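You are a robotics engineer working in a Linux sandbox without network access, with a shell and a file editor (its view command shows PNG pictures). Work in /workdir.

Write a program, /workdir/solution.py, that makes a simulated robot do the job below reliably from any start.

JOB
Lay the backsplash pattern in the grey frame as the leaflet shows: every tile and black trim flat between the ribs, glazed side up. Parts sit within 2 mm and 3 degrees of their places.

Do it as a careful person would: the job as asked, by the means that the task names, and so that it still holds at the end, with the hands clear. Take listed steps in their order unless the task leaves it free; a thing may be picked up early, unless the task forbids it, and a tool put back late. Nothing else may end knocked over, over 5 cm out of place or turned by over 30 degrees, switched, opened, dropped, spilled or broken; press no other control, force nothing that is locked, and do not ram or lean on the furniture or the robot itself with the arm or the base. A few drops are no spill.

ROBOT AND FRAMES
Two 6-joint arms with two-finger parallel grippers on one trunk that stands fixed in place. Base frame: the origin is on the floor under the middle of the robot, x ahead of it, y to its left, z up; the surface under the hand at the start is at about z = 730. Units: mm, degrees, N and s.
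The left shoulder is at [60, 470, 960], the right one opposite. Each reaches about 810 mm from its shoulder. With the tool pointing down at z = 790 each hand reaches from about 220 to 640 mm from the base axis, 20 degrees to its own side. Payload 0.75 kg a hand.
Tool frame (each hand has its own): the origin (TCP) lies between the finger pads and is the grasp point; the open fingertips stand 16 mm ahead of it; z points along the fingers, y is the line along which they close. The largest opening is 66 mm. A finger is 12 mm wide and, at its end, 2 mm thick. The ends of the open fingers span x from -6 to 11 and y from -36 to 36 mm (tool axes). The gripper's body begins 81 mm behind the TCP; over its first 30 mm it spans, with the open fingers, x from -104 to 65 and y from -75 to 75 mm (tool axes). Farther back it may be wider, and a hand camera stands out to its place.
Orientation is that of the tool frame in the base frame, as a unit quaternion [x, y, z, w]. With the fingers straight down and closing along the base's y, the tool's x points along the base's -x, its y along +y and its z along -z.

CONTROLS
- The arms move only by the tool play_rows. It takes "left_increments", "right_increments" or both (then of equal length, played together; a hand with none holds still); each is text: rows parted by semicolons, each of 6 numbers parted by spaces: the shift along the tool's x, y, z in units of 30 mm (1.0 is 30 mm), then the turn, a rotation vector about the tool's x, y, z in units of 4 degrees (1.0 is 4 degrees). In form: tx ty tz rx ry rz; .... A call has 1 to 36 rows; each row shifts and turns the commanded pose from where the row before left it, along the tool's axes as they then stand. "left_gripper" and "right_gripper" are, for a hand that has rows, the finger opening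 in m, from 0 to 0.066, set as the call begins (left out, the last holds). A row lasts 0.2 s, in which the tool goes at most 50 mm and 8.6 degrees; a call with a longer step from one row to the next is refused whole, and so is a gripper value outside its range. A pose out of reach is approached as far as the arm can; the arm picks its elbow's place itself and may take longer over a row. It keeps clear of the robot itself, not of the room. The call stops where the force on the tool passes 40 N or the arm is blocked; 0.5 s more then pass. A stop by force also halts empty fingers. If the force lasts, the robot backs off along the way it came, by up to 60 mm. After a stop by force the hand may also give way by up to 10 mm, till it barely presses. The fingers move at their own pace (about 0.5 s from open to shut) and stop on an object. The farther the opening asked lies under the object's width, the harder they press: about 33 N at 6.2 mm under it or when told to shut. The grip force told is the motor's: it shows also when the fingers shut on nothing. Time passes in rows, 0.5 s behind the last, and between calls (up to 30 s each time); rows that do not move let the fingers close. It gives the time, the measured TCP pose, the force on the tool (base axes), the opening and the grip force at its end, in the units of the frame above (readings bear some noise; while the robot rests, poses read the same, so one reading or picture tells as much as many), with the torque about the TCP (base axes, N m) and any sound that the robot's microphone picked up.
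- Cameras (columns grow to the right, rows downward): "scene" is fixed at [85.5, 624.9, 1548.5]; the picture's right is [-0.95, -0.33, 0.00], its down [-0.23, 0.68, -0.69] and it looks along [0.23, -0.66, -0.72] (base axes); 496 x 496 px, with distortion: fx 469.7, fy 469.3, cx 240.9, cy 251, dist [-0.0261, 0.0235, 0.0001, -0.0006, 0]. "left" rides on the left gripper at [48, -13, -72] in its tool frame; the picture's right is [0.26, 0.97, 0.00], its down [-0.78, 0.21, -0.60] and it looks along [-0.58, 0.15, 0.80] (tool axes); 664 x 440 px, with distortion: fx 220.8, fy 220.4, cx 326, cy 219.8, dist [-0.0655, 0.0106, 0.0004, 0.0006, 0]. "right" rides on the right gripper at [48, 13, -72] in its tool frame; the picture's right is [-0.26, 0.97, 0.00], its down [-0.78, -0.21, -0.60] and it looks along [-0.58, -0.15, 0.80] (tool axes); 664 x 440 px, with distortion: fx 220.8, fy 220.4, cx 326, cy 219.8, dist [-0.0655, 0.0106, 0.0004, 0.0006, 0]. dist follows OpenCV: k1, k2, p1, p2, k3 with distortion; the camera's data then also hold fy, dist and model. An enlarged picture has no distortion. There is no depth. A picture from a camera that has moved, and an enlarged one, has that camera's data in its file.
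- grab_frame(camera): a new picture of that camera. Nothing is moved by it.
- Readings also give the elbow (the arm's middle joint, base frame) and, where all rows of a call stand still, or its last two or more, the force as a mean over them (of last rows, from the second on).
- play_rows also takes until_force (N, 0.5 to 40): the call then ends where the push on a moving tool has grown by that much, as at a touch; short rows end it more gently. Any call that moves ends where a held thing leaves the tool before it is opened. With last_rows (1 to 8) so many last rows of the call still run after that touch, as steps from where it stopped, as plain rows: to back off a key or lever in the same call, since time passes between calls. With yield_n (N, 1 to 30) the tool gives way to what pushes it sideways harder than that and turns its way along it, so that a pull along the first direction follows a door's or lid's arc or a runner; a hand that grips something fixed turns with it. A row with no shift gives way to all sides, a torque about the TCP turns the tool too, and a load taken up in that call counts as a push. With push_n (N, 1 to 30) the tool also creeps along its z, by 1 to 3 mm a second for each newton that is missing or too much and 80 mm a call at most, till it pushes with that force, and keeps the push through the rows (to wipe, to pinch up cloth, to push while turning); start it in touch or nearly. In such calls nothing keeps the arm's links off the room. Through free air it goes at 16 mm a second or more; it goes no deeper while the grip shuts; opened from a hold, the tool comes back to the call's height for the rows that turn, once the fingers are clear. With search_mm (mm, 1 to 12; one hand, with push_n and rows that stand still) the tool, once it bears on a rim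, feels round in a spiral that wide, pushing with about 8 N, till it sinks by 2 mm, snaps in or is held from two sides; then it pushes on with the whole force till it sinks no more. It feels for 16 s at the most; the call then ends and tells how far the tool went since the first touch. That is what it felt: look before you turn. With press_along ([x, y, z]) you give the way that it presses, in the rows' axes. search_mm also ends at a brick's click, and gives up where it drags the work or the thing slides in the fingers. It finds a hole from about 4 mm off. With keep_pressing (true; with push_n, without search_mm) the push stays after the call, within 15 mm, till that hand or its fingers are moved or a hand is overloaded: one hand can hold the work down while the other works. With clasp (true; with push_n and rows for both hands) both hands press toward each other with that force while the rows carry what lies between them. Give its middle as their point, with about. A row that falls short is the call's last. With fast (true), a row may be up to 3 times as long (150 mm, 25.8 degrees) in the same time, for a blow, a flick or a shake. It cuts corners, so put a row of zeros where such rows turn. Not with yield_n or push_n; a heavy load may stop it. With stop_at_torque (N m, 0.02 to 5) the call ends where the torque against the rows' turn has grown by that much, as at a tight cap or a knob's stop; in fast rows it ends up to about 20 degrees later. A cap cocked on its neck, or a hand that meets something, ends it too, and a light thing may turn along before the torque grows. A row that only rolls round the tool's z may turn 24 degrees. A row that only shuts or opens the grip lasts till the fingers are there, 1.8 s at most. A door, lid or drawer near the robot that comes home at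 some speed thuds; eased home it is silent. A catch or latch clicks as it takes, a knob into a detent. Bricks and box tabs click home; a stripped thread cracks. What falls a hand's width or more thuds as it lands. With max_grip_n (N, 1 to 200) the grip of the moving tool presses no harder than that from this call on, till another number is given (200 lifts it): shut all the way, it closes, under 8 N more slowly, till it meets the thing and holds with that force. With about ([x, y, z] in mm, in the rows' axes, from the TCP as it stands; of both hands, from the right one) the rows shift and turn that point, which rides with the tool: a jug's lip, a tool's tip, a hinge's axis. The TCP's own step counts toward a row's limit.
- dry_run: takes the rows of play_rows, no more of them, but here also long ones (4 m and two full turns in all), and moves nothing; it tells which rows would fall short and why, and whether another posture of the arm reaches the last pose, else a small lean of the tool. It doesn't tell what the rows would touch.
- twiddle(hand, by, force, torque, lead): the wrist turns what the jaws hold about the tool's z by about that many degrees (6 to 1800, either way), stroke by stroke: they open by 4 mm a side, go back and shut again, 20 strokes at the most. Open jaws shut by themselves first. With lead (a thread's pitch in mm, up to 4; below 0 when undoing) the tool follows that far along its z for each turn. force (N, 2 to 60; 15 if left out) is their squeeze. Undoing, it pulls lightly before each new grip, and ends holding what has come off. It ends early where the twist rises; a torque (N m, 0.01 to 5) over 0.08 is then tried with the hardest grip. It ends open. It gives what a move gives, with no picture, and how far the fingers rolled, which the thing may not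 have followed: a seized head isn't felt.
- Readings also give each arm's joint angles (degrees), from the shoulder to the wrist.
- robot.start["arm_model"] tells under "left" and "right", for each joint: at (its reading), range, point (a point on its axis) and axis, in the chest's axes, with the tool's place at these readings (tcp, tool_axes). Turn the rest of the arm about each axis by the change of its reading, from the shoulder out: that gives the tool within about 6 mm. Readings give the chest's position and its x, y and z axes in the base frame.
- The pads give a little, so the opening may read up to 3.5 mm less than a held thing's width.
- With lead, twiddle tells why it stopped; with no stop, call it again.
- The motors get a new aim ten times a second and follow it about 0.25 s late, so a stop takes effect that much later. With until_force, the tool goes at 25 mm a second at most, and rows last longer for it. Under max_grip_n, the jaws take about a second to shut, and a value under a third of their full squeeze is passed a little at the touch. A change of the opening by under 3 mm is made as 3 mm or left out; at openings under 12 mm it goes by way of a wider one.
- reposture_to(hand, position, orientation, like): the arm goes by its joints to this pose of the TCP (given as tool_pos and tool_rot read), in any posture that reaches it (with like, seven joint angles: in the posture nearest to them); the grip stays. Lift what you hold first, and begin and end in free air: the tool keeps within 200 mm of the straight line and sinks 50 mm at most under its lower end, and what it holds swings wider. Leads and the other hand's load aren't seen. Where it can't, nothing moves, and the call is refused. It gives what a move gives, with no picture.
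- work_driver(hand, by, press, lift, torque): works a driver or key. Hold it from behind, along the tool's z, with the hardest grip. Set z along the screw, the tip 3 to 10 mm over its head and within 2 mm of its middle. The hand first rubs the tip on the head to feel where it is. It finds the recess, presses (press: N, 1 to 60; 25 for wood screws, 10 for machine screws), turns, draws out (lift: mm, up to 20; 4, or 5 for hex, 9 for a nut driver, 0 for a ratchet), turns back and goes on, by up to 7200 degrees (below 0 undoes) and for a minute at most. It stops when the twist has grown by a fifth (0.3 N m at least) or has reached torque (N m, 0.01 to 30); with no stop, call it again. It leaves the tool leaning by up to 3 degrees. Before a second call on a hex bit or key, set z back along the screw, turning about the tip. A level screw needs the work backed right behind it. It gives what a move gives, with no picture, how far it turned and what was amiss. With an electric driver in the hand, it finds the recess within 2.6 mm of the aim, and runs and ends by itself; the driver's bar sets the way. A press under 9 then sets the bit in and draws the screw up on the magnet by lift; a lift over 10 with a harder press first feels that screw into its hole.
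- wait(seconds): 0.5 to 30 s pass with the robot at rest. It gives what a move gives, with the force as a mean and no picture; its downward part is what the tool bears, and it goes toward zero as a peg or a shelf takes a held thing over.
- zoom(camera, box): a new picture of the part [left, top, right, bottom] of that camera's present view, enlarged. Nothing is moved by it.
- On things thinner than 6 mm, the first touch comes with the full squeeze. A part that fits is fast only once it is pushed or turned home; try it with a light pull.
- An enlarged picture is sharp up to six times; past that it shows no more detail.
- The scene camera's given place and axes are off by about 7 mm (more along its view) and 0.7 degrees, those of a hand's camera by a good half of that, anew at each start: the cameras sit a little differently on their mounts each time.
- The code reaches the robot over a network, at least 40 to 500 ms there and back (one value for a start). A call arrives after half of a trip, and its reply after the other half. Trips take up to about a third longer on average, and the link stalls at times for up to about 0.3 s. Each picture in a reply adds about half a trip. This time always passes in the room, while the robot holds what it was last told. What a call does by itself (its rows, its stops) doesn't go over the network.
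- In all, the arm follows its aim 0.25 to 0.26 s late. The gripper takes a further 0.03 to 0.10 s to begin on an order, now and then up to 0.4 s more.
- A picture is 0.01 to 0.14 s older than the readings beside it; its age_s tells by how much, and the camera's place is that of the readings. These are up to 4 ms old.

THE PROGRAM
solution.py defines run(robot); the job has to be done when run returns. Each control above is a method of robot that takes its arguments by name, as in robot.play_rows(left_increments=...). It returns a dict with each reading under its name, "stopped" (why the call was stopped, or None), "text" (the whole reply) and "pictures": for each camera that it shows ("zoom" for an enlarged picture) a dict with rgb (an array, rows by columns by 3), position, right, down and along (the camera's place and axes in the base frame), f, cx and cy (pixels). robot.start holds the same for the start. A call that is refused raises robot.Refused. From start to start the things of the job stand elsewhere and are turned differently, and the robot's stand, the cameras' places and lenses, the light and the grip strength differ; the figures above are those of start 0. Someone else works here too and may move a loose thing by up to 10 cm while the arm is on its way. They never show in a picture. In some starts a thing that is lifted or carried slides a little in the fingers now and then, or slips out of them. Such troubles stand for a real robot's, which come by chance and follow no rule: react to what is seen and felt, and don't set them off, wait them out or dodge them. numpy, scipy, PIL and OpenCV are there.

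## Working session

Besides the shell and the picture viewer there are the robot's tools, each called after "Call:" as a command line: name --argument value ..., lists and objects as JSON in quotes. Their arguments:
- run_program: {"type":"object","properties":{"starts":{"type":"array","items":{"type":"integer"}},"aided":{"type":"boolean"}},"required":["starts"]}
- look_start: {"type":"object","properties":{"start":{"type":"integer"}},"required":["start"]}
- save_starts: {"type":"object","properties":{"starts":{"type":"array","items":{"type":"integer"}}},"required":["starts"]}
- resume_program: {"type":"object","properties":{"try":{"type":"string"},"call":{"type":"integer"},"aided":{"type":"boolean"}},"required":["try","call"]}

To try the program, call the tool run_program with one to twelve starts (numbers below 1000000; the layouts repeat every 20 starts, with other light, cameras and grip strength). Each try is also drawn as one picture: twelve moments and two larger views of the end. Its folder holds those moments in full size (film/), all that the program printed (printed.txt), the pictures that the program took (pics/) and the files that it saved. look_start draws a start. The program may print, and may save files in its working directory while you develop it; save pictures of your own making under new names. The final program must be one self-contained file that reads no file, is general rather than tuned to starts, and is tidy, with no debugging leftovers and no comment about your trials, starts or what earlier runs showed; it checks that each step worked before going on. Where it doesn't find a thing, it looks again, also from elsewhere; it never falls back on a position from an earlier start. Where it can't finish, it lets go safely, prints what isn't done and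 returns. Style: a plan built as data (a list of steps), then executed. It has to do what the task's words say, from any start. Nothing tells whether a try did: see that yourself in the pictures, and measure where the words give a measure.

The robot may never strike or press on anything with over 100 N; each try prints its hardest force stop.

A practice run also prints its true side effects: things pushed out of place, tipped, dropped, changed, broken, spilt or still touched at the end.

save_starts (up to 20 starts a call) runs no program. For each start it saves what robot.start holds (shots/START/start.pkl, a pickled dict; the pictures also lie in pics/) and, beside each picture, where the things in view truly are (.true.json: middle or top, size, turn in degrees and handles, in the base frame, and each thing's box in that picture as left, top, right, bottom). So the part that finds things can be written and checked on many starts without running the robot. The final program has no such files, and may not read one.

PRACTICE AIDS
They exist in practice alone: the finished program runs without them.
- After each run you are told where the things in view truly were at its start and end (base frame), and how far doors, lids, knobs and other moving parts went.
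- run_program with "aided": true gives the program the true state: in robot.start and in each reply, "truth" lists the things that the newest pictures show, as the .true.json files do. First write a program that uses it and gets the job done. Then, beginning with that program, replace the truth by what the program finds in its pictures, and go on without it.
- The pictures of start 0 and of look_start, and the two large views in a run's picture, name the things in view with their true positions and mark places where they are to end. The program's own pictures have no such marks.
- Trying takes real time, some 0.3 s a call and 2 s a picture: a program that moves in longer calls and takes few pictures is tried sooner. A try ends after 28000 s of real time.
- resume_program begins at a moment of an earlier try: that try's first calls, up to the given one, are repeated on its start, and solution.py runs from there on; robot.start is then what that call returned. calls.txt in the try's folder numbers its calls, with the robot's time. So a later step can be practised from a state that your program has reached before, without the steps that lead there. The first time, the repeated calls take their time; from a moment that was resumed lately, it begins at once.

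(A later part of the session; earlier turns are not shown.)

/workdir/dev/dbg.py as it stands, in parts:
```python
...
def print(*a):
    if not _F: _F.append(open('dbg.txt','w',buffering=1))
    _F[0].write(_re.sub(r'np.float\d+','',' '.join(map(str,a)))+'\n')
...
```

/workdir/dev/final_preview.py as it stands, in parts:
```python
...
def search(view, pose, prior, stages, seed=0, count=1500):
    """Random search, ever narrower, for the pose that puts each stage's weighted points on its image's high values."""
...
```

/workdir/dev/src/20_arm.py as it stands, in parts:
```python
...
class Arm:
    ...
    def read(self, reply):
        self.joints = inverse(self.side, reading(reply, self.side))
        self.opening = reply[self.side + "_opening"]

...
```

View /workdir/v/a.png

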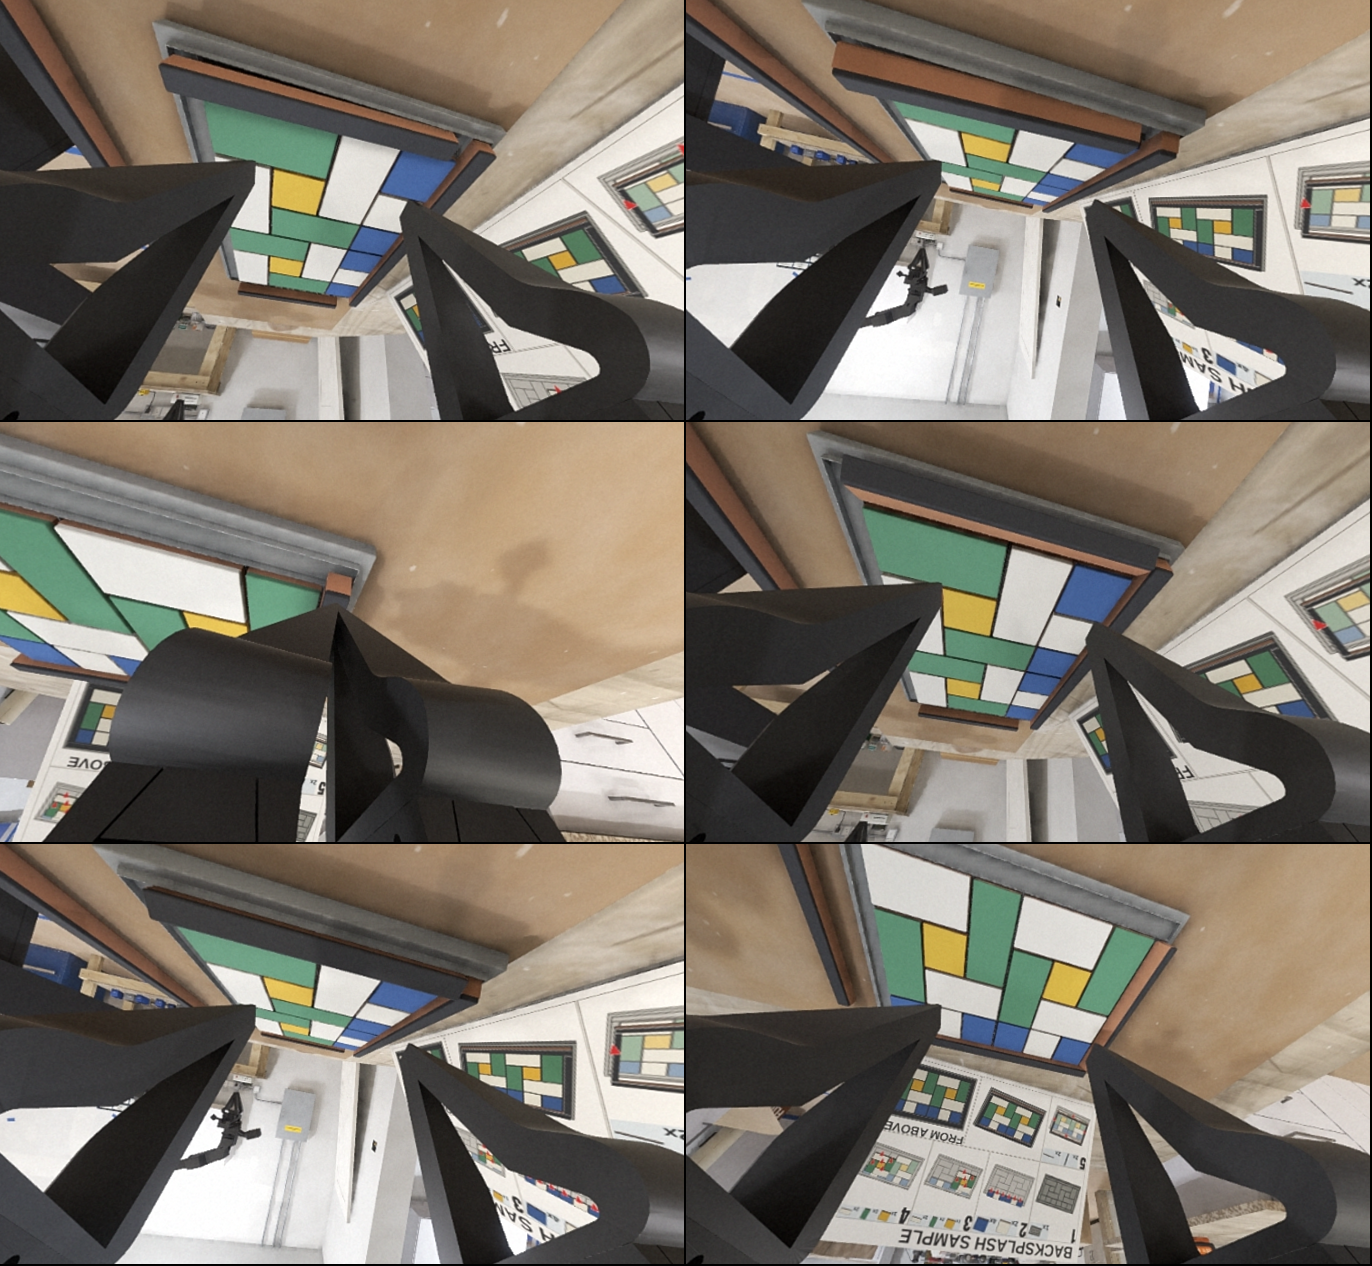

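```bash
cd /workdir/dev; cat q130.py; python3 q130.py 49 | cut -c1-230 | tail -70
```

```text
from core import *
import re,collections
D=collections.defaultdict(list)
for f in sorted(glob.glob('/workdir/runs/03[6-9]*/dbg.txt')+glob.glob('/workdir/runs/0[4-9]*/dbg.txt')):
    if int(f.split('/')[3][:3])<int(sys.argv[1]): continue
    T=open(f).read();L=T.split('\n');idx=[i for i,l in enumerate(L) if 'STEP' in l]+[len(L)]
    for a,b in zip(idx,idx[1:]):
        m=re.search(r'STEP (.*) shove (\w+) (\S+)/(\S+)/(\S+)/(\S+) call (\d+) (\S+)',L[a])
        if not m: continue
        seg=L[a+1:b];sh=[l for l in seg if 'shoved' in l];seat=[l for l in seg if 'SEAT '+m[1] in l]
        if not sh or not seat: continue
        miss=np.array(re.search(r'\[(.*?)\]',sh[0])[1].split(),float);g=Grip(float(m[3]),float(m[4]),0,5,0,0);d=float(m[8])
        miss=g.tool[:3,:3]@miss*(np.sign(d),1,1)
        tw=np.array(re.search(r'\] \[(.*?)\]',seat[0])[1].split(),float);again=b<len(L) and m[1] in L[b] or any('Could not' in l for l in seg)
        D[(m[1] if 'trim' in m[1] else 'tile',abs(d)>50)].append([*miss,tw[0],tw[1],again,abs(float(m[4]))])
for k in sorted(D):
    A=np.array(D[k]);print(k,len(A),'again',int(A[:,5].sum()),'along pct',np.percentile(A[:,0],[0,10,50,90,100]),'lat',np.percentile(A[:,1],[0,10,50,90,100]),'z',np.percentile(A[:,2],[0,10,50,90,100]));print('      again:',A[A[:,5]>0][:,:3].round(1).tolist()[:10])
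('far trim', False) 1 again 0 along pct [-3.96 -3.96 -3.96 -3.96 -3.96] lat [1.57 1.57 1.57 1.57 1.57] z [-0.77 -0.77 -0.77 -0.77 -0.77]
      again: []
('far trim', True) 13 again 0 along pct [-4.74 -4.61 -4.23 -3.35 -2.34] lat [-4.56 -1.98 -0.69  0.86  1.88] z [-2.16 -1.07  0.05  0.84  0.87]
      again: []
('left trim', False) 11 again 0 along pct [-4.41 -4.19 -3.61 -0.88 -0.2 ] lat [-7.55 -7.47 -1.98 -1.42 -0.97] z [-1.85 -1.65 -0.09  2.49  3.72]
      again: []
('left trim', True) 1 again 0 along pct [-4.26 -4.26 -4.26 -4.26 -4.26] lat [-1.75 -1.75 -1.75 -1.75 -1.75] z [-0.59 -0.59 -0.59 -0.59 -0.59]
      again: []
('near trim', False) 3 again 0 along pct [-4.99 -4.9  -4.52 -4.37 -4.33] lat [-2.82 -1.93  1.61  2.79  3.09] z [-2.81 -2.54 -1.48 -0.36 -0.08]
      again: []
('near trim', True) 8 again 0 along pct [-4.54 -4.37 -4.02 -1.71  2.02] lat [-3.46 -2.22 -0.54  2.66  3.8 ] z [-1.12 -0.68  0.32  2.39  4.16]
      again: []
('right trim', False) 2 again 0 along pct [-4.04 -4.03 -4.03 -4.02 -4.02] lat [-0.12  0.11  1.01  1.92  2.15] z [-2.71 -2.45 -1.41 -0.37 -0.11]
      again: []
('right trim', True) 9 again 0 along pct [-4.83 -4.78 -4.01 -3.43 -3.39] lat [0.69 0.99 1.6  6.05 6.15] z [-1.48 -1.35 -0.59  0.58  1.01]
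      again: []
('tile', False) 5 again 2 along pct [-3.61 -3.3  -1.13  0.02  0.48] lat [-1.1  -0.52  0.97  1.48  1.67] z [-1.22 -1.09 -0.68  0.18  0.24]
      again: [[-3.6, 1.7, -0.9], [-1.1, 1.0, -0.7]]
```

```bash
cd /workdir/dev; cat src/50_plan.py
```

```text
# ---------------------------------------------------------------- choosing grips

HAND_BULK = np.vstack([box_corners((-100, 65), (-75, 75), (-81, -111)), box_corners((-45, 45), (-95, 95), (-115,)),
                       box_corners((-50, 50), (-50, 50), (-HAND,))])
HAND_UNDERSIDE = np.vstack([box_corners(np.linspace(-104, 65, 8), (-75, -55, -30, 0, 30, 55, 75), (-81,)),
                            box_corners(np.linspace(-104, 65, 8), (-75, 75), (-98,)),
                            box_corners((-45, -15, 15, 45), (-95, 95), (-115,))])
FINGER_OUTSIDE = np.array([corner + height * np.array(edge) for height in (0, 6, 14)
                           for corner, edge in ((TIP_OUTER, EDGE_OUTER), (TIP_FAR + (0, 1.7, 0), (-0.37, 0.44, -1)))])
FINGER_SHANK = np.vstack([box_corners((-20, 30), (26,), (-55,)),
                          [TIP_OUTER + height * EDGE_OUTER for height in (22, 34, 46, 58)]])
PICK_HOVER, LAY_HOVER, CARRY_CLEARANCE = 32.0, 19.0, 14.0
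# A shove starts with the middle of the fingertips this far from the part, and touches it after the run-up.
SHOVE_START, RUN_UP = 12.0, 7.0
LEANS = (0, 8, 16, 22, 27, 31, 35, 38)
# Where one hand holds a fallen part out to the other, and at which headings.
MEETING, MEETING_YAWS = np.array([380.0, 0.0, 850.0]), (-30, 0, 30)
HANDOVER_COST, RETRY_COST = 40.0, 25.0
LINE_OF_SIGHT = np.array([-0.2, 0.0, 0.98])


def both_fingers(points, opening):
    return np.vstack([on_finger(points, sign, opening) for sign in (1, -1)])


def clear_of_trunk(arm, pose, opening=FULL_OPENING, margin=0.0):
    if min(pose[0, 3], pose[0, 3] - HAND * pose[0, 2]) > BASE_FRONT + 160 + margin:
        return True
    as_read = forward(arm.side, arm.joints_for(pose))
    low = apply(as_read, np.vstack([both_fingers(np.vstack([FINGER_SHANK, FINGER_OUTSIDE]), opening), HAND_UNDERSIDE]))
    return (apply(as_read, HAND_BULK)[:, 0].min() > CHEST_FRONT + margin
            and not np.any((low[:, 0] < BASE_FRONT + margin) & (low[:, 2] < BASE_TOP)))


def viewpoint(arm, target, distance, yaws, slant):
    """A pose within reach from which the camera sees the target in the clear part of its picture, with the hand at
    about one of these yaws and leaning by about the slant. It backs off as far as it must to stay above the parts."""
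    bearing = np.degrees(np.arctan2(*(target - shoulder(arm.side))[1::-1]))
    turns = {yaw: wrap(bearing - yaw) for yaw in yaws}
    options = [(abs(lean - slant) + abs(turn) * (0.1 + 0.5 * swing), yaw + swing * turn, lean)
               for yaw, turn in turns.items() for lean in range(-20, 55, 5) for swing in (0, 0.25, 0.5, 0.75, 1)]
    for _, yaw, lean in sorted(options):
        pose = tool_pose(target, yaw, lean) @ motion(*-camera_mount(arm.side)[:3, 3] - distance * LINE_OF_SIGHT)
        lacking = max(0.0, FLOOR_Z + 45 - apply(pose, [TIP, *HAND_UNDERSIDE])[:, 2].min())
        pose = pose @ motion(*lacking / (pose[2, :3] @ LINE_OF_SIGHT) * LINE_OF_SIGHT)
        if arm.reaches(pose, 4) and clear_of_trunk(arm, pose, margin=30):
            return pose
    return None


@dataclass(frozen=True)
class Grip:
    """Where the fingers come down at a part: the tool's lean along the part and its roll across it, how far off the
    middle and how deep the fingertips are, and their opening."""
    lean: float
    roll: float
    offset: float
    depth: float
    opening: float
    cost: float

    @cached_property
    def tool(self):
        """The tool's pose in the part's."""
        pose = motion(rx=self.roll) @ tool_pose((0, 0, 0), lean=self.lean)
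        (x, y, _), lowest = apply(pose, TIP), apply(pose, [TIP_NEAR, TIP_FAR])[:, 2].min()
        return shifted(pose, (self.offset - x, -y, -lowest - self.depth))


def pinches(part, leans, rolls, offsets, depths, rooms):
    """Grips across the part's width, which come down wider than it by the room."""
    return [Grip(lean, roll, offset, depth, part.size[1] + room,
                 abs(lean) + 2 * abs(roll) + 0.25 * abs(offset) + 400 / depth ** 2 + 5 * (14 - room))
            for lean, roll, offset, depth, room in itertools.product(leans, rolls, offsets, depths, rooms)]


def laying_grips(part):
    """Shallow grips, which keep the fingers above the ribs and the laid tiles."""
    return pinches(part, LEANS, (0,), (0, -30) if part.is_trim else (0,), (6.5 if part.is_trim else 5.0,), (14,))


def fetching_grips(part):
    """Grips for merely moving a part, also one that lies close to the robot or to other parts, or leans on them."""
    aside = 12 if part.shape == "square" else 25
    offsets = (-aside,) if part.fallen else (0, aside, -aside)
    depths = (8.0, 5.0, 3.5) if not part.is_trim else (6.0,) if part.fallen else (11.0, 6.5)
    leans = LEANS + (-15, -25) if tilt(part.pose) > 12 else LEANS
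    grips = pinches(part, leans, (0,), offsets, depths, (14, 8))
    if part.is_trim:
        grips += pinches(part, (0, 16, 27, 35), (10, -10, 15, -15, 20, -20, 26, -26), offsets[:1], depths[-1:], (8,))
    elif part.stray:
        grips += pinches(part, (0, 22, 38, 44), (5, -5, 9, -9), offsets, (7.0,), (8,))
    return grips


def taking_grips(part, sign):
    """Grips for taking a part from the other hand, whose fingers are toward its x (sign -1) or away from it."""
    if part.is_trim:
        return pinches(part, (0, -16 * sign), (0,), (30 * sign,), (9.0,), (26,))
    return pinches(part, (20 * sign, 35 * sign), (0,), (12 * sign,), (7.5,), (21,))


def shoving_grips(part, half_length, sign):
    """The fingertips behind a part that is to go along its x (sign 1) or against it. Behind a tile they are spread,
    unless the hand is rolled. A hand that leans over the part starts farther off; one that leans back raises the
    fingertips' front edge, which has to bite below the part's top."""
    depths = (part.size[2] / 2 + 1,) if part.is_trim else (7.0, 4.6, 3.5)
    return [Grip(sign * lean, roll, -sign * (half_length + SHOVE_START + max(0, -10 - lean) * depth / 25), depth,
                 0.0 if roll or part.is_trim else 20.0,
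                 abs(lean - 20) / 2 + abs(roll) + 400 / depth ** 2 + 15 * max(0, 3 - depth + lean / 6))
            for lean in (-30, -20, -10, 0, 10, 20, 30, 38) for roll in (0, 12, -12, 24, -24) for depth in depths]


@dataclass
class Entry:
    """How a part enters its place: tipped, one corner first, and then drawn toward that corner of the ribs."""
    seat: np.ndarray
    toward: np.ndarray
    roll: float
    pitch: float
    slack: np.ndarray

    @property
    def direction(self):
        """Toward which corner of the frame the part is drawn."""
        return tuple(np.round(self.seat[:2, :2] @ self.toward))

    def corner(self, part):
        return part.size * (*self.toward / 2, -1)

    def pose(self, part, gap):
        """The part's pose in the frame with its low corner this far from home: along, across and above."""
        corner = self.corner(part)
        return (self.seat @ motion(*corner + np.multiply(gap, (*-self.toward, 1)), -self.toward[1] * self.roll,
                                   self.toward[0] * self.pitch) @ motion(*-corner))


def by_glaze(part):
    """The pose of a fallen part's glazed face in that of its upper face."""
    _, width, height = part.size
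    if part.is_trim:
        return motion(0, part.fallen * width / 2, -height / 2, rx=-90 * part.fallen)
    return motion(z=-height, rx=180)


def meetings(part, side):
    """Poses in which this hand may hold a fallen part out to the other: rolled so that the glaze faces it."""
    sign = SIDES[side]
    if part.is_trim:
        turns = [motion(rx=-35 * sign) @ motion(rz=180 * (part.fallen == sign))]
    else:
        turns = [motion(z=60, rx=-roll * sign) @ motion(rz=90 * sign) for roll in (60, 75, 90, 105)]
    return [motion(*MEETING, rz=yaw) @ turn for yaw in MEETING_YAWS for turn in turns]


@dataclass
class Step:
    """What one arm does with a part, which is turned so against its grip: lay it by an entry, put it down at a pose,
    stand it up with the other arm's step, shove it by a distance, or clear it away from another part."""
    cost: float
    arm: Arm
    part: Part
    grip: Grip
    turn: float
    action: str = None
    target: object = None


def cheapest(steps, count=None):
    return sorted((step for step in steps if step.cost < np.inf), key=lambda step: step.cost)[:count]


@dataclass
class Planner:
    """Chooses arms and grips that are within reach and clear of everything, for the parts as they lie."""
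    arms: list
    frame: np.ndarray
    board: np.ndarray
    parts: list
    failures: Counter

    def others(self, part):
        return [other for other in self.parts if other is not part]

    def headroom(self, points):
        """How far the lowest of these points is above the board and the ribs."""
        return (points[:, 2] - np.where(over_frame(self.frame, points), self.frame[2, 3] + RIB_HEIGHT, BOARD_Z)).min()

    def covers(self, part, place):
        """Whether a loose part lies over this place."""
        spots = Part(place.colour, place.shape, None).grid(-2)
        return not part.place and part.spans(apply(self.frame @ place.pose, spots)).any()

    def strain(self, arm, part, pose, grip, laying=False):
        """How awkward the grip is with the part at this pose; infinite if it is out of reach or not clear."""
        tool = pose @ grip.tool
        joints = arm.joints_for(tool)
        if not (tool[2, 2] < -0.2 and within_limits(joints, 1) and arm.reaches(raised(tool, PICK_HOVER), 0.5)
                and clear_of_trunk(arm, tool, grip.opening)):
            return np.inf
        body = apply(tool, HAND_UNDERSIDE)
        tips = [both_fingers(FINGER_OUTSIDE, width) for width in (min(part.size[1], grip.opening), grip.opening)]
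        if self.headroom(body) < 8 or self.headroom(apply(tool, np.vstack(tips))) < (-4 if laying else 1):
            return np.inf
        fingers = apply(tool, np.vstack([both_fingers(FINGER_SHANK, part.size[1]), *([] if laying else tips)]))
        lowest = body[:, 2].min()
        for other in self.others(part):
            near = norm(other.pose[:2, 3] - tool[:2, 3]) < other.size[0] / 2 + 90
            low = lowest < other.pose[2, 3] + 25
            if near and other.contains(fingers, 1).any() or low and other.contains(body, 6).any():
                return np.inf
        _, lift, elbow, _, _, spin = joints
        return abs(spin) / 15 + max(0.0, 55 - elbow) + 2 * max(0.0, lift - 64)

    def takes(self, arm, part, pose, grips, turns=None):
        """The ways in which the arm can come down at the part if it lies at this pose, the cheapest first."""
        return cheapest(Step(grip.cost + RETRY_COST * self.failures[arm.side, grip]
                             + self.strain(arm, part, pose @ motion(rz=turn), grip), arm, part, grip, turn)
                        for grip in grips for turn in turns or part.turns)

    def fetches(self, arm, part):
        """The ways to take the part as it lies, each with the best depth and opening."""
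        steps = self.takes(arm, part, part.pose, fetching_grips(part))
        return cheapest({(step.grip.lean, step.grip.roll, step.grip.offset, part.fallen and step.turn): step
                         for step in steps[::-1]}.values())

    def entries(self, part, place):
        """The ways into a place, with their costs. A trim is laid sticking out over the rib at one end."""
        length, width, height = SIZES[place.shape]
        laid = [other for other in self.parts if other.place]
        if any(self.covers(other, place) for other in self.others(part)):
            return
        for turn, end, side in itertools.product(part.turns, (1, -1), (1, -1)):
            seat, toward = place.pose @ motion(rz=turn), np.array([end, side])

            def taken(xs, ys):
                spots = apply(self.frame @ seat, box_corners(xs, ys, (6 - height,)))
                return any(other.contains(spots).any() for other in laid)

            low_side, high_side = (taken((-length / 4, length / 4), (y * (width / 2 + 8),)) for y in (side, -side))
            high_end = taken((-end * (length / 2 + 8),), (0,))
            if not part.is_trim:
                slack = np.array([1.5 if high_end else 3.5, 3.0 - high_side])
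                for roll in (10, 13, 17, 21)[high_side:]:
                    yield (1.5 * (roll - 10) + 15 * high_end + 130 * low_side,
                           Entry(seat, toward, roll, np.degrees(3.8 / length), slack))
            elif seat[:2, 1] @ seat[:2, 3] * side < 0 and not high_end:
                for roll, out in itertools.product((12, 15, 18, 22), (18, 0.2 * length, 0.35 * length)):
                    yield (2 * (roll - 12) + 0.1 * out + 6 * (end < 0),
                           Entry(seat, toward, roll, np.degrees(RIB_HEIGHT / (length - out)), np.array([out, 4.0])))

    def ways_in(self, arm, part, place):
        """For each grip with which this arm can lay the part: the cost of the best entry, the grip and that entry."""
        entries = sorted(((cost + RETRY_COST * self.failures[arm.side, entry.direction], entry)
                          for cost, entry in self.entries(part, place)), key=first)
        ways = []
        for grip in laying_grips(part):
            best = (np.inf, grip, None)
            for cost, entry in entries:
                if cost < best[0]:
                    cost += self.strain(arm, part, self.frame @ entry.pose(part, (*entry.slack, 0)), grip, laying=True)
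                    best = min(best, (cost, grip, entry), key=first)
            ways.append(best)
        return sorted((way for way in ways if way[0] < np.inf), key=lambda way: way[0] + way[1].cost)

    def lays(self, arm, part, pose, ways):
        """The steps that take the part from this pose into its place."""
        return cheapest(replace(step, cost=step.cost + cost + norm((pose - self.frame)[:2, 3]) / 100,
                                action="lay", target=entry)
                        for cost, grip, entry in ways for step in self.takes(arm, part, pose, [grip]))

    def rests_on_board(self, part, shifts=(40, 30, 20, 60, 90)):
        """Free poses on the board for the part: a little farther out, or beside the frame, the nearest first."""
        spots = [motion(part.pose[0, 3] + shift, part.pose[1, 3], rz=heading(part.pose)) for shift in shifts]
        spots += sorted((self.board @ motion(x, sign * y) for x in (-45, -110, 20) for y in range(205, 390, 35)
                         for sign in (1, -1) if part.is_trim or not shifts),
                        key=lambda spot: norm((spot - part.pose)[:2, 3]))
        for spot in spots:
            pose = raised(spot, BOARD_Z + part.size[2] - spot[2, 3])
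            surroundings = apply(pose, part.grid(8))
            if (on_board(self.board, surroundings, margin=35).all() and not over_frame(self.frame, surroundings).any()
                    and not any(other.spans(surroundings).any() for other in self.others(part))):
                yield 0, pose

    def rests(self, part, arms):
        """Poses in which the part stands firm and level on the ribs and the laid tiles. Each comes with a cost, for
        how much of its outline would not show against tiles of its own colour."""
        others = self.others(part)
        support = np.vstack([apply(self.frame, RIB_POINTS), *(apply(other.pose, other.grid(-3)) for other in others)])
        obstacles = [other for other in others if other.is_trim or not other.place]
        size, surroundings = part.size, part.grid(12)
        rim = sample_lines(rectangle(*size[:2] + 12), 8.0, 0.0)[0]
        yaws, step = ((0, 90), 24) if part.is_trim else (range(0, 90 if part.shape == "square" else 180, 15), 12)
        spots = [self.frame @ motion(x, y, rz=yaw)
                 for x in range(-72, 73, step) for y in range(-120, 121, step) for yaw in yaws]
        for spot in sorted(spots, key=lambda spot: max(norm(spot[:2, 3] - shoulder(arm.side)[:2]) for arm in arms)):
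            below = apply(inv(spot), support)
            margins = (np.abs(below[:, :2]) - size[:2] / 2).max(1)
            height = below[margins < 12, 2].max(initial=0.0)
            firm = below[(margins < -1) & (below[:, 2] > height - 2), :2].astype(np.float32)
            if len(firm) < 3 or cv2.pointPolygonTest(cv2.convexHull(firm), (0.0, 0.0), True) < min(8, size[1] / 5):
                continue
            blended = sum(other.spans(apply(spot, rim)).mean() for other in others if other.colour == part.colour)
            if (blended < 0.4 and on_board(self.board, apply(spot, rim)).all()
                    and not any(other.spans(apply(spot, surroundings)).any() for other in obstacles)):
                yield 80 * blended, raised(spot, height + size[2])

    def handovers(self, fetches, taker, ways):
        """Steps that fetch a part and put it down, farther out on the board or on the frame, for the taker to lay."""
        giver, part, best = fetches[0].arm, fetches[0].part, []
        rests = itertools.chain(self.rests_on_board(part), self.rests(part, (giver, taker)))
        for count, (rest_cost, rest) in enumerate(rests):
            if count > (60 if best else 300):
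                break
            for lay, fetch in itertools.product(self.lays(taker, part, rest, ways)[:1], fetches):
                swing = abs(wrap(heading(rest) - heading(part.pose), 180)) * part.is_trim
                cost = HANDOVER_COST + rest_cost + fetch.cost + lay.cost + swing / 4
                if not (best and best[0].cost < cost + 5):
                    best = cheapest(best + [
                        replace(fetch, cost=cost + put.cost, action="put_down", target=rest @ motion(rz=put.turn))
                        for put in self.takes(giver, part, rest, [replace(fetch.grip, roll=0, cost=0)])], 1)
        return best

    def set_asides(self, fetch):
        """The step, if there is one, that goes on from a fetch to put the part down on a free spot beside the frame."""
        part = fetch.part
        puts = (replace(fetch, cost=fetch.cost + put.cost, action="put_down", target=rest @ motion(rz=put.turn))
                for _, rest in self.rests_on_board(part, ()) if not part.spans(rest[:3, 3], 25)
                for put in self.takes(fetch.arm, part, rest, [replace(fetch.grip, roll=0)]))
        return list(itertools.islice(puts, 1))

    def stand_ups(self, part, place):
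        """Steps that hold a fallen part out to the other hand, which takes it by its sides and puts it down."""
        standing, steps = replace(part, fallen=0), []
        then = replace(self, parts=[*self.others(part), standing])
        grips = {0: taking_grips(standing, 1), 180: taking_grips(standing, -1)}
        for giver, taker in itertools.permutations(self.arms):
            offers = []
            for fetch in self.fetches(giver, part):
                held = replace(part, fallen=-part.fallen if fetch.turn == 180 else part.fallen)
                for meeting, turn in itertools.product(meetings(held, giver.side), grips):
                    cost = fetch.cost + self.strain(giver, part, meeting, replace(fetch.grip, roll=0))
                    takes = then.takes(taker, standing, meeting @ by_glaze(held), grips[turn], [turn])
                    offers += [replace(fetch, cost=cost + take.cost, target=(meeting, take)) for take in takes]
            for offer in cheapest(offers, 1):
                meeting, take = offer.target
                puts = [put for layer in self.arms
                        for put in then.handovers([take], layer, then.ways_in(layer, standing, place)[:3])]
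                steps += [replace(offer, cost=offer.cost + put.cost, action="stand_up", target=(meeting, put))
                          for put in puts or then.set_asides(replace(take, cost=take.cost + 3 * HANDOVER_COST))]
        return steps

    def shoves(self, part, way, distance):
        """Steps that shove the part this far, at this angle to its length."""
        steps = []
        for arm, sign in itertools.product(self.arms, (1, -1)):
            turn = (way + 90 - 90 * sign) % 360
            grips = shoving_grips(part, part.size[way // 90 % 2] / 2, sign)
            goal = part.pose @ motion(rz=turn) @ motion(sign * (RUN_UP + distance))
            steps += [replace(step, cost=step.cost + self.strain(arm, part, goal, step.grip, laying=True),
                              action="shove", target=sign * distance)
                      for step in self.takes(arm, part, part.pose, grips, [turn])]
        return cheapest(steps)

    def shoves_home(self, part, place):
        """Steps for a part that is nearly in its place: a shove from the side on which it rides on a rib. Once
        its other side is down between the ribs, it is pushed until it stops."""
        offsets = part.offsets_from(self.frame @ place.pose)
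        if (part.fallen or np.any(np.abs(offsets) > ((150, 6, 12) if part.is_trim else (9, 9, 9)))
                or part.is_trim and np.abs(offsets[:, 1]).min() > 4):
            return []
        options = []
        for way in (0, 180) if part.is_trim else (0, 90, 180, 270):
            ahead = motion(rz=way)[:3, 0]
            leading = part.corners()[::2] @ ahead > 0
            distance = -(offsets @ ahead).mean()
            options.append((distance + offsets[~leading, 2].mean() - offsets[leading, 2].mean(), way,
                            distance + (PLAY + 3 if offsets[leading, 2].min() < 3 else 1)))
        return self.shoves(part, *max(options)[1:])

    def shoves_clear(self, part):
        """Steps that shove a part, which no grip fits, away from what hems it in, or along it and past its end."""
        if any(self.fetches(arm, part) for arm in self.arms):
            return []
        grips = fetching_grips(part)
        longest = max(50.0, 0.6 * part.size[0])
        lengthwise = (0.38 * part.size[0], longest) if part.is_trim else (80, 120, 170, 230)
        shifts = [*itertools.product((15, 30, 50), (0, 90, 180, 270)), *itertools.product(lengthwise, (0, 180))]
        for easy_or_all, (distance, way) in itertools.product((grips[:12], grips), shifts):
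            goal = part.pose @ motion(*distance * motion(rz=way)[:3, 0])
            if not over_frame(self.frame, apply(goal, part.grid())).any():
                goal = motion(*goal[:2, 3], BOARD_Z + part.size[2], rz=heading(goal))
            if (not any(other.contains(apply(goal, part.grid(-2, -4))).any() for other in self.others(part))
                    and self.headroom(apply(goal, part.grid(-2, -part.size[2]))) > -RIB_HEIGHT - 3
                    and any(self.takes(arm, part, goal, easy_or_all) for arm in self.arms)):
                steps = self.shoves(part, way, min(distance, longest) + 2)
                if steps:
                    return steps
        return []

    def clears(self, part):
        """Steps that take away a loose part on which this one leans, or which hems it in."""
        spots, steps = apply(part.pose, part.grid()), []
        for other, arm in itertools.product(self.others(part), self.arms):
            closeness = not other.place and other.spans(spots, 2).mean() + other.spans(spots, 12).mean()
            for fetch in self.fetches(arm, other)[:4] if closeness else ():
                steps += [replace(put, cost=put.cost - 100 * closeness, action="clear_away", target=(put.target, part))
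                          for put in self.set_asides(fetch)]
        return cheapest(steps)

    def steps(self, parts, place):
        """Steps that bring one of these parts nearer to this place, the cheapest first."""
        upright = [part for part in parts if not part.fallen]
        if not upright:
            return cheapest(step for part in parts for step in self.stand_ups(part, place))
        ways = {arm: self.ways_in(arm, upright[0], place) for arm in self.arms}
        steps = [step for arm in self.arms for part in upright for step in self.lays(arm, part, part.pose, ways[arm])]
        for giver in self.arms:
            takers = [arm for arm in self.arms if ways[arm] and all(
                HANDOVER_COST + ways[arm][0][0] + ways[arm][0][1].cost + 10 < step.cost for step in steps)]
            nearest = sorted(upright, key=lambda part: abs(norm(part.pose[:3, 3] - shoulder(giver.side)) - 450))
            fetches = takers and next(filter(None, (self.fetches(giver, part) for part in nearest)), None)
            for taker in takers if fetches else ():
                steps += self.handovers(fetches, taker, ways[taker][:3])
        return cheapest(steps)

    def next_step(self, place):
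        """The best step toward filling a place, or None. A stray part comes first, as it may be in the way."""
        loose = [part for part in self.parts if part.kind == place.kind and not part.place]
        loose = [part for part in loose if self.covers(part, place)] or loose
        loose = [part for part in loose if not any(other.contains(apply(part.pose, part.grid(-4, 6))).any()
                                                   for other in self.others(part))] or loose
        strays = [part for part in loose if part.stray]
        shoves = [(self.shoves_home, part, place) for part in strays]
        choices = [*(shoves if self.failures["shove"] < 3 else ()),
                   (self.steps, strays, place), *itertools.product((self.shoves_clear, self.clears), strays),
                   (self.steps, loose, place), *itertools.product((self.shoves_clear, self.clears), loose), *shoves]
        return next((step for options, *arguments in choices for step in options(*arguments)), None)
```

```bash
cd /workdir/dev; cat > q131.py <<'E'
import glob,re,sys
for f in sorted(glob.glob('/workdir/runs/0[4-9]*/dbg.txt')):
    if int(f.split('/')[3][:3])<int(sys.argv[1]): continue
    L=open(f).read().split('\n');idx=[i for i,l in enumerate(L) if 'STEP' in l]+[len(L)]
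    for a,b in zip(idx,idx[1:]):
        m=re.search(r'STEP (.*) shove (\w+) (\S+) call (\d+) (\S+)',L[a])
        if not m: continue
        seg=L[a+1:b]
        P=[re.search(r'pushed (\d+) (\S+) \[(.*?)\]',l) for l in seg if 'pushed' in l]
        P=[p for p in P if p]
        if not P: continue
        z=[(p[2],[round(float(x),1) for x in p[3].split()[1:]]) for p in P if p[1]=='0']
        seat=[re.search(r'\] \[(.*?)\]',l)[1].split()[:3] for l in seg if 'SEAT '+m[1] in l]
        print(f.split('/')[3][:13],m[1][:12],m[2][0],m[3],m[5][:5],[p[2] for p in P if p[1]!='0'][-1:],' '.join(f'{a}{b}' for a,b in z),'|',seat[:1])
E
python3 q131.py 49 | sed 's/[\x27,]//g'
```

```text
049_start2113 far trim l -20/-24/171.5/11.0 -114. [3.8] 4.4[-0.0 -0.1] | [[0.05 1.42 0.07]]
050_start2034 far trim l 20/12/-171.5/11.0 112.7 [4.9] 4.3[0.0 -0.6] | [[0.16 -0.61 0.18]]
051_start2104 white long t l 38/0/-58.5/4.6 6.382 [3.3] 2.0[-2.2 0.8] | [[-1.71 -2.43 2.74]]
051_start2104 white long t l 38/0/-58.5/4.6 5.959 [0.5] 0.4[-1.0 0.7] | [[-0.83 -2.26 2.53]]
051_start2104 white long t l 20/12/-58.5/3.5 5.080 [-0.7] -0.7[0.0 -0.3] | [[-0.19 -1.04 -0.26]]
052_start2104 white long t l -10/-12/58.5/4.6 -6.38 [0.8] 1.3[0.3 1.2] | [[-0.11 -0.96 -0.1]]
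053_start2120 far trim r 20/0/-171.5/11.0 68.21 [2.9] 3.5[0.1 0.4] | [[0.3 0.75 0.15]]
053_start2120 left trim l 10/0/-106.5/11.0 68.49 [2.4] 5.0[-0.1 0.8] 4.4[1.4 0.6] | [[0.46 -0.16 0.56]]
053_start2120 right trim r 20/0/-106.5/11.0 20.21 [-1.0] 4.6[-3.0 0.4] 4.1[0.3 2.7] | [[0.06 -0.28 0.33]]
053_start2120 near trim r -20/0/171.5/11.0 -16.0 [-1.6] 4.6[-0.1 1.3] 4.4[-0.0 1.5] | [[1.49 -0.09 0.27]]
053_start2124 far trim l -20/-12/171.5/11.0 -115. [4.4] 3.9[0.1 -0.9] | [[0.81 -1.23 0.06]]
053_start2124 left trim l 20/0/-106.5/11.0 18.05 [-1.0] 4.4[7.6 -2.5] | [[0.15 -0.37 0.44]]
053_start2124 right trim r 20/0/-106.5/11.0 71.39 [3.1] 3.6[-1.5 -1.0] | [[1.15 -0.14 0.72]]
053_start2124 near trim l -20/0/171.5/11.0 -21.3 [2.8] 5.2[0.0 1.9] 4.5[-0.1 0.1] | [[0.36 -0.91 1.]]
053_start2127 far trim l -20/-12/171.5/11.0 -116. [7.2] 4.5[0.0 -0.0] | [[-0.43 -0.58 0.23]]
053_start2127 left trim l 20/0/-106.5/11.0 18.65 [0.7] 4.8[3.7 2.0] 4.5[6.0 1.4] | [[0.11 -0.16 0.32]]
053_start2127 right trim r 20/0/-106.5/11.0 74.15 [0.9] 4.0[-0.6 1.3] | [[0.91 0.09 0.41]]
053_start2127 near trim l -20/0/171.5/11.0 -63.9 [2.6] 4.2[-0.0 -0.2] | [[0.58 -0.44 0.73]]
053_start2129 far trim l 20/12/-171.5/11.0 115.0 [3.8] 3.4[0.0 -0.8] | [[0.04 -0.75 0.37]]
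053_start2129 left trim l 20/0/-106.5/11.0 18.45 [0.5] 3.8[3.1 1.5] | [[0.1 -0.24 0.52]]
053_start2129 right trim r 20/0/-106.5/11.0 70.13 [3.4] 4.1[-0.9 -0.5] | [[-0.04 0.39 0.54]]
053_start2129 near trim l 20/0/-171.5/11.0 66.45 [1.7] 3.4[-0.0 0.5] | [[0.06 -1.16 1.2]]
053_start2130 far trim l 20/0/-171.5/11.0 23.67 [2.7] 4.0[-0.2 0.8] | [[0.24 -0.78 0.36]]
053_start2130 left trim l 20/0/-106.5/11.0 19.52 [1.4] 3.7[1.9 0.1] | [[0.14 -0.2 0.65]]
053_start2130 right trim r 20/0/-106.5/11.0 19.91 [1.2] 4.2[-1.9 0.1] | [[0.14 0.4 0.53]]
053_start2130 near trim l 20/0/-171.5/11.0 16.73 [1.6] 5.7[-0.0 3.2] 5.3[-0.1 0.8] 5.3[-0.2 2.9] | [[-0.02 -0.06 0.22]]
053_start2133 far trim l -20/-24/171.5/11.0 -115. [1.8] 4.8[-0.1 0.9] 4.9[-0.1 1.9] 4.6[-0.2 1.1] | [[0.67 -0.67 0.07]]
053_start2133 left trim l 20/0/-106.5/11.0 22.15 [3.7] 4.3[1.3 -0.6] | [[0.57 -0.62 0.62]]
053_start2133 right trim r 20/0/-106.5/11.0 66.05 [0.3] 5.0[-3.1 1.2] 4.7[-2.1 4.2] 5.1[-6.0 0.7] | [[0.66 0.35 0.7]]
053_start2133 near trim l -20/0/171.5/11.0 -115. [2.1] 5.1[-0.0 0.8] 5.0[0.0 -1.7] -2.0[0.1 -4.2] | [[0.69 -0.17 0.71]]
053_start2134 far trim l -38/0/171.5/11.0 -118. [3.2] 2.3[-0.0 -0.3] | [[-0.59 -1.04 0.29]]
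053_start2134 left trim l 20/0/-106.5/11.0 15.76 [-1.2] 1.1[5.9 -3.8] | [[-0.27 0.06 0.54]]
053_start2134 right trim r 20/0/-106.5/11.0 68.32 [2.0] 5.0[-1.7 0.7] 5.0[-3.6 0.5] 5.0[-5.9 0.9] | [[0.54 0.21 0.52]]
053_start2134 near trim l 20/0/-171.5/11.0 64.31 [-0.7] 3.8[-0.1 1.1] | [[0.35 -0.94 1.29]]
053_start2137 white long t r 20/-24/-58.5/7.0 8.541 [1.1] 2.9[-0.1 -0.1] | [[-0.42 1.87 0.16]]
053_start2137 far trim l -20/-24/171.5/11.0 -116. [6.3] 4.7[0.0 -0.8] 4.6[0.0 -0.5] 4.7[-0.1 2.2] | [[-0.66 -0.71 0.21]]
053_start2137 left trim l 20/0/-106.5/11.0 20.87 [2.6] 3.6[0.6 1.1] | [[0.38 -0.45 0.41]]
053_start2137 right trim r 20/0/-106.5/11.0 64.64 [2.2] 5.0[-0.7 1.2] 4.8[-1.9 2.6] 5.1[-4.9 0.2] | [[0.03 0.35 0.46]]
053_start2137 near trim l 20/0/-171.5/11.0 112.6 [5.7] 4.8[0.0 0.1] 4.8[0.0 0.1] 4.7[0.1 -1.6] | [[0.05 -0.23 0.71]]
053_start2144 far trim l -20/-12/171.5/11.0 -113. [4.9] 4.7[0.0 -0.3] 4.6[0.0 -0.9] 4.4[-0.0 0.2] | [[0.14 -0.63 -0.06]]
053_start2144 left trim l 20/0/-106.5/11.0 17.72 [1.0] 5.3[3.2 2.7] 4.9[5.2 0.9] -5.6[1.7 -1.1] | []
053_start2144 left trim l 0/0/22.0/8.0 -32 [13.2] 3.8[-0.0 2.1] | []
053_start2144 left trim l 20/0/-106.5/11.0 18.32 [-1.0] 0.8[7.6 -0.9] | [[-0.59 -0.16 -0.03]]
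053_start2147 far trim l -20/-12/171.5/11.0 -116. [4.2] 3.6[-0.0 -0.0] | [[-0.34 -0.54 0.15]]
053_start2147 left trim l 20/0/-106.5/11.0 18.68 [1.8] 3.8[1.9 -0.6] | [[0.52 -0.71 0.47]]
053_start2147 right trim r 20/0/-106.5/11.0 71.77 [1.8] 3.6[-1.0 0.4] | [[0.74 0.27 0.46]]
053_start2147 near trim l -20/0/171.5/11.0 -65.9 [2.3] 4.2[0.0 -0.5] | [[0.51 -0.55 0.8]]
053_start2153 far trim l -20/-24/171.5/11.0 -114. [4.4] 4.2[-0.0 1.0] | [[0.06 -0.87 0.11]]
053_start2153 left trim l 20/0/-106.5/11.0 20.75 [2.1] 4.4[1.5 1.9] | [[0.2 -0.49 0.51]]
053_start2153 right trim r 20/0/-106.5/11.0 68.32 [3.4] 4.4[-1.2 1.5] | [[0.27 0.37 0.45]]
053_start2153 near trim l -20/0/171.5/11.0 -115. [3.8] 4.7[-0.0 -0.0] 3.8[-0.0 -0.2] | [[0.08 -0.06 0.72]]
053_start2157 far trim l -20/-24/171.5/11.0 -115. [4.8] 5.1[-0.0 0.1] 4.8[-0.0 -0.4] 4.8[0.0 -0.8] | [[-0.28 -0.83 0.17]]
053_start2157 left trim l 20/0/-106.5/11.0 20.54 [1.6] 3.6[1.2 1.7] | [[-0.03 -0.59 0.28]]
053_start2157 right trim r 20/0/-106.5/11.0 71.96 [2.4] 3.7[-1.7 0.6] | [[0.18 0.42 0.37]]
053_start2157 near trim l 20/0/-171.5/11.0 112.2 [2.6] 4.3[0.0 -0.4] | [[0.24 -0.69 0.95]]
```

```bash
cd /workdir/dev; sed -i 's/if int(f.split(.\/.)\[3\]\[:3\])<int(sys.argv\[1\]): continue/if not int(sys.argv[1])<=int(f.split("\/")[3][:3])<=int(sys.argv[2]): continue/' q130.py; python3 q130.py 36 48 | cut -c1-250; diff src_old14/70_hand.py src/70_hand.py | head -90
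```

```text
('far trim', False) 17 again 4 along pct [-6.44 -6.14 -4.06 -3.33 -3.  ] lat [-3.7  -3.33  0.71  2.64  3.37] z [-2.7  -2.04 -0.27  0.99  1.63]
      again: [[-6.4, 2.6, 0.7], [-6.2, -3.1, -0.5], [-6.1, 0.2, -2.7], [-5.8, 3.4, -1.7]]
('far trim', True) 52 again 3 along pct [-7.66 -5.05 -4.05 -3.09 -2.24] lat [-4.49 -2.93  0.63  2.92  8.63] z [-6.25 -2.38 -0.16  1.99  9.38]
      again: [[-7.3, -3.7, 2.4], [-4.7, 8.6, 9.4], [-7.7, 0.6, -4.1]]
('left trim', False) 53 again 0 along pct [-5.06 -4.69 -3.77 -2.89  0.36] lat [-7.32 -4.37 -2.64 -0.59  0.3 ] z [-4.02 -2.17 -0.86  1.76  4.  ]
      again: []
('left trim', True) 4 again 0 along pct [-5.47 -5.18 -3.98 -3.06 -2.89] lat [-1.97 -1.88 -1.31 -0.62 -0.47] z [-1.06 -1.05 -0.97 -0.57 -0.44]
      again: []
('near trim', False) 33 again 0 along pct [-5.07 -5.02 -4.26 -3.05  1.84] lat [-5.74 -3.99  2.2   4.39  5.34] z [-3.22 -1.75 -0.44  2.15  3.07]
      again: []
('near trim', True) 20 again 0 along pct [-5.3  -4.96 -3.86 -3.4  -3.09] lat [-5.18 -3.89 -1.35  3.14  3.98] z [-2.75 -2.38 -0.76  1.36  1.87]
      again: []
('right trim', False) 36 again 0 along pct [-4.41 -4.18 -3.77 -3.32 -0.06] lat [-1.17  0.52  2.25  4.72  8.56] z [-3.24 -2.02 -0.73  0.06  2.72]
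      again: []
('right trim', True) 19 again 0 along pct [-6.2  -5.08 -3.57 -3.08 -2.97] lat [-0.82  0.17  2.43  3.76  5.42] z [-3.75 -3.17 -1.25  0.53  0.85]
      again: []
('tile', False) 27 again 9 along pct [-5.02 -4.18 -2.65 -0.47  0.86] lat [-4.43 -2.38  0.44  3.57  5.3 ] z [-3.88 -3.45 -1.02  1.99  4.64]
      again: [[-3.3, 0.7, 3.0], [-2.7, 0.4, 2.5], [-3.6, 0.1, 4.6], [-0.7, -1.9, 0.6], [-2.0, 1.1, -2.4], [-1.9, 0.4, -1.0], [-2.0, 2.3, 0.7], [-0.7, 1.7, 1.1], [-2.3, 0.9, -2.5]]
('tile', True) 1 again 0 along pct [-3.66 -3.66 -3.66 -3.66 -3.66] lat [-2.19 -2.19 -2.19 -2.19 -2.19] z [-0.16 -0.16 -0.16 -0.16 -0.16]
      again: []
73a74
>                 self.failures[self.arm.side, self.step.grip] += part.stray
100c101
<         self.see_held(self.cell.look(arm, "lifted"), spread(2, 0.7, 1.2, 1, 1.2, 1))
---
>         self.see_held(self.cell.look(arm, "lifted"), spread(0.8, 0.7, 0.6, 1, 1.2, 1))
189a191,210
>     def push(self, start, shift):
>         """Pushes along a line and draws back. The load bends the soft joints, so each stretch aims off by what the one
>         before it missed, and at the end the hand pushes on if it is still well short."""
>         arm, length, urge = self.arm, norm(shift), np.zeros(3)
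>         ahead = shift / length
>         for left in (*np.arange(min(12, length), length + 1, 35)[::-1], 0, 0, 0):
>             goal = shifted(start, shift - left * ahead)
>             self.move(shifted(goal, urge), step=5 if left else 2, learn=0)
>             miss = apply(goal, TIP) - apply(arm.pose, TIP)
>             short = miss @ ahead
>             say("pushed", round(left), round(short, 1), miss - short * ahead, arm.lead)  # DEV
>             if left:
>                 urge = np.clip(urge + 0.7 * (miss - short * ahead), -4, 4)
>             elif short > 4.5:
>                 urge += min(short - 3, 3.5) * ahead
>             else:
>                 break
>         say("shoved", twist(inv(goal) @ arm.pose)[:3], arm.lead)  # DEV
>         self.move(shifted(arm.pose, -4 * ahead), shifted(arm.pose, (0, 0, 35) - 8 * ahead), step=8, learn=0)
> 
191,193c212,218
<         """Pushes the part along with the fingertips, and looks where it has got to."""
<         cell, arm, part, distance = self.cell, self.arm, self.part, self.step.target
<         ahead = part.pose[:3, 0] * np.sign(distance)
---
>         """Pushes the part along with the fingertips, and looks where it has got to. If it is bound for its place, it
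>         is also steered onto the line of that place."""
>         cell, arm, part, distance, turn = self.cell, self.arm, self.part, self.step.target, motion(rz=self.step.turn)
>         goal = part.pose @ motion(distance)
>         seat = replace(part, pose=goal @ inv(turn)).nearest_turn(cell.frame @ self.place.pose)
>         homeward = norm((goal - seat)[:3, 3]) < 12
>         aside = homeward * apply(inv(goal) @ seat @ turn, (self.step.grip.offset, 0, 0))[1]
198,205c223,225
<         end = shifted(self.grasp(), ahead * (abs(distance) + RUN_UP))
<         self.move(shifted(end, -ahead * min(abs(distance), 12)), step=5, learn=0)
<         self.move(end, step=2, learn=0)
<         say("shoved", twist(inv(end) @ arm.pose)[:3], arm.lead)  # DEV
<         self.move(shifted(arm.pose, -4 * ahead), shifted(arm.pose, (0, 0, 35) - 8 * ahead), step=8, learn=0)
<         part.pose = shifted(part.pose, ahead * abs(distance)) @ motion(rz=-self.step.turn)
<         seat = part.nearest_turn(cell.frame @ self.place.pose)
<         if norm((part.pose - seat)[:3, 3]) < 12:
---
>         say("aside", aside)  # DEV
>         self.push(shifted(self.grasp(), np.sign(distance) * RUN_UP * goal[:3, 0]), goal[:3, :2] @ (distance, aside))
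>         if homeward:
208a229
>             part.pose = goal @ inv(turn)
243a265
>                 gap = self.gap()
245c267,268
<                 if np.all(self.gap() < home + 0.3) and self.gap()[:2].min() > -3:
---
>                 if np.all(gap < home + 0.3) and gap[:2].min() > -3:
>                     self.draw_in(gap)
258a282,287
> 
>     def draw_in(self, gap):
>         """A tile that still hovers may ride on the rib at its far end, which a leaning camera tells poorly."""
>         if gap[2] > 1.5 and self.step.target.toward[0] < 0:
>             self.move(self.tool_at((gap[0] - gap[2] * self.step.grip.lean / 25, gap[1], 0.5)), step=3, learn=0)
>             say("drawn in", self.gap(), self.arm.lead)  # DEV
```

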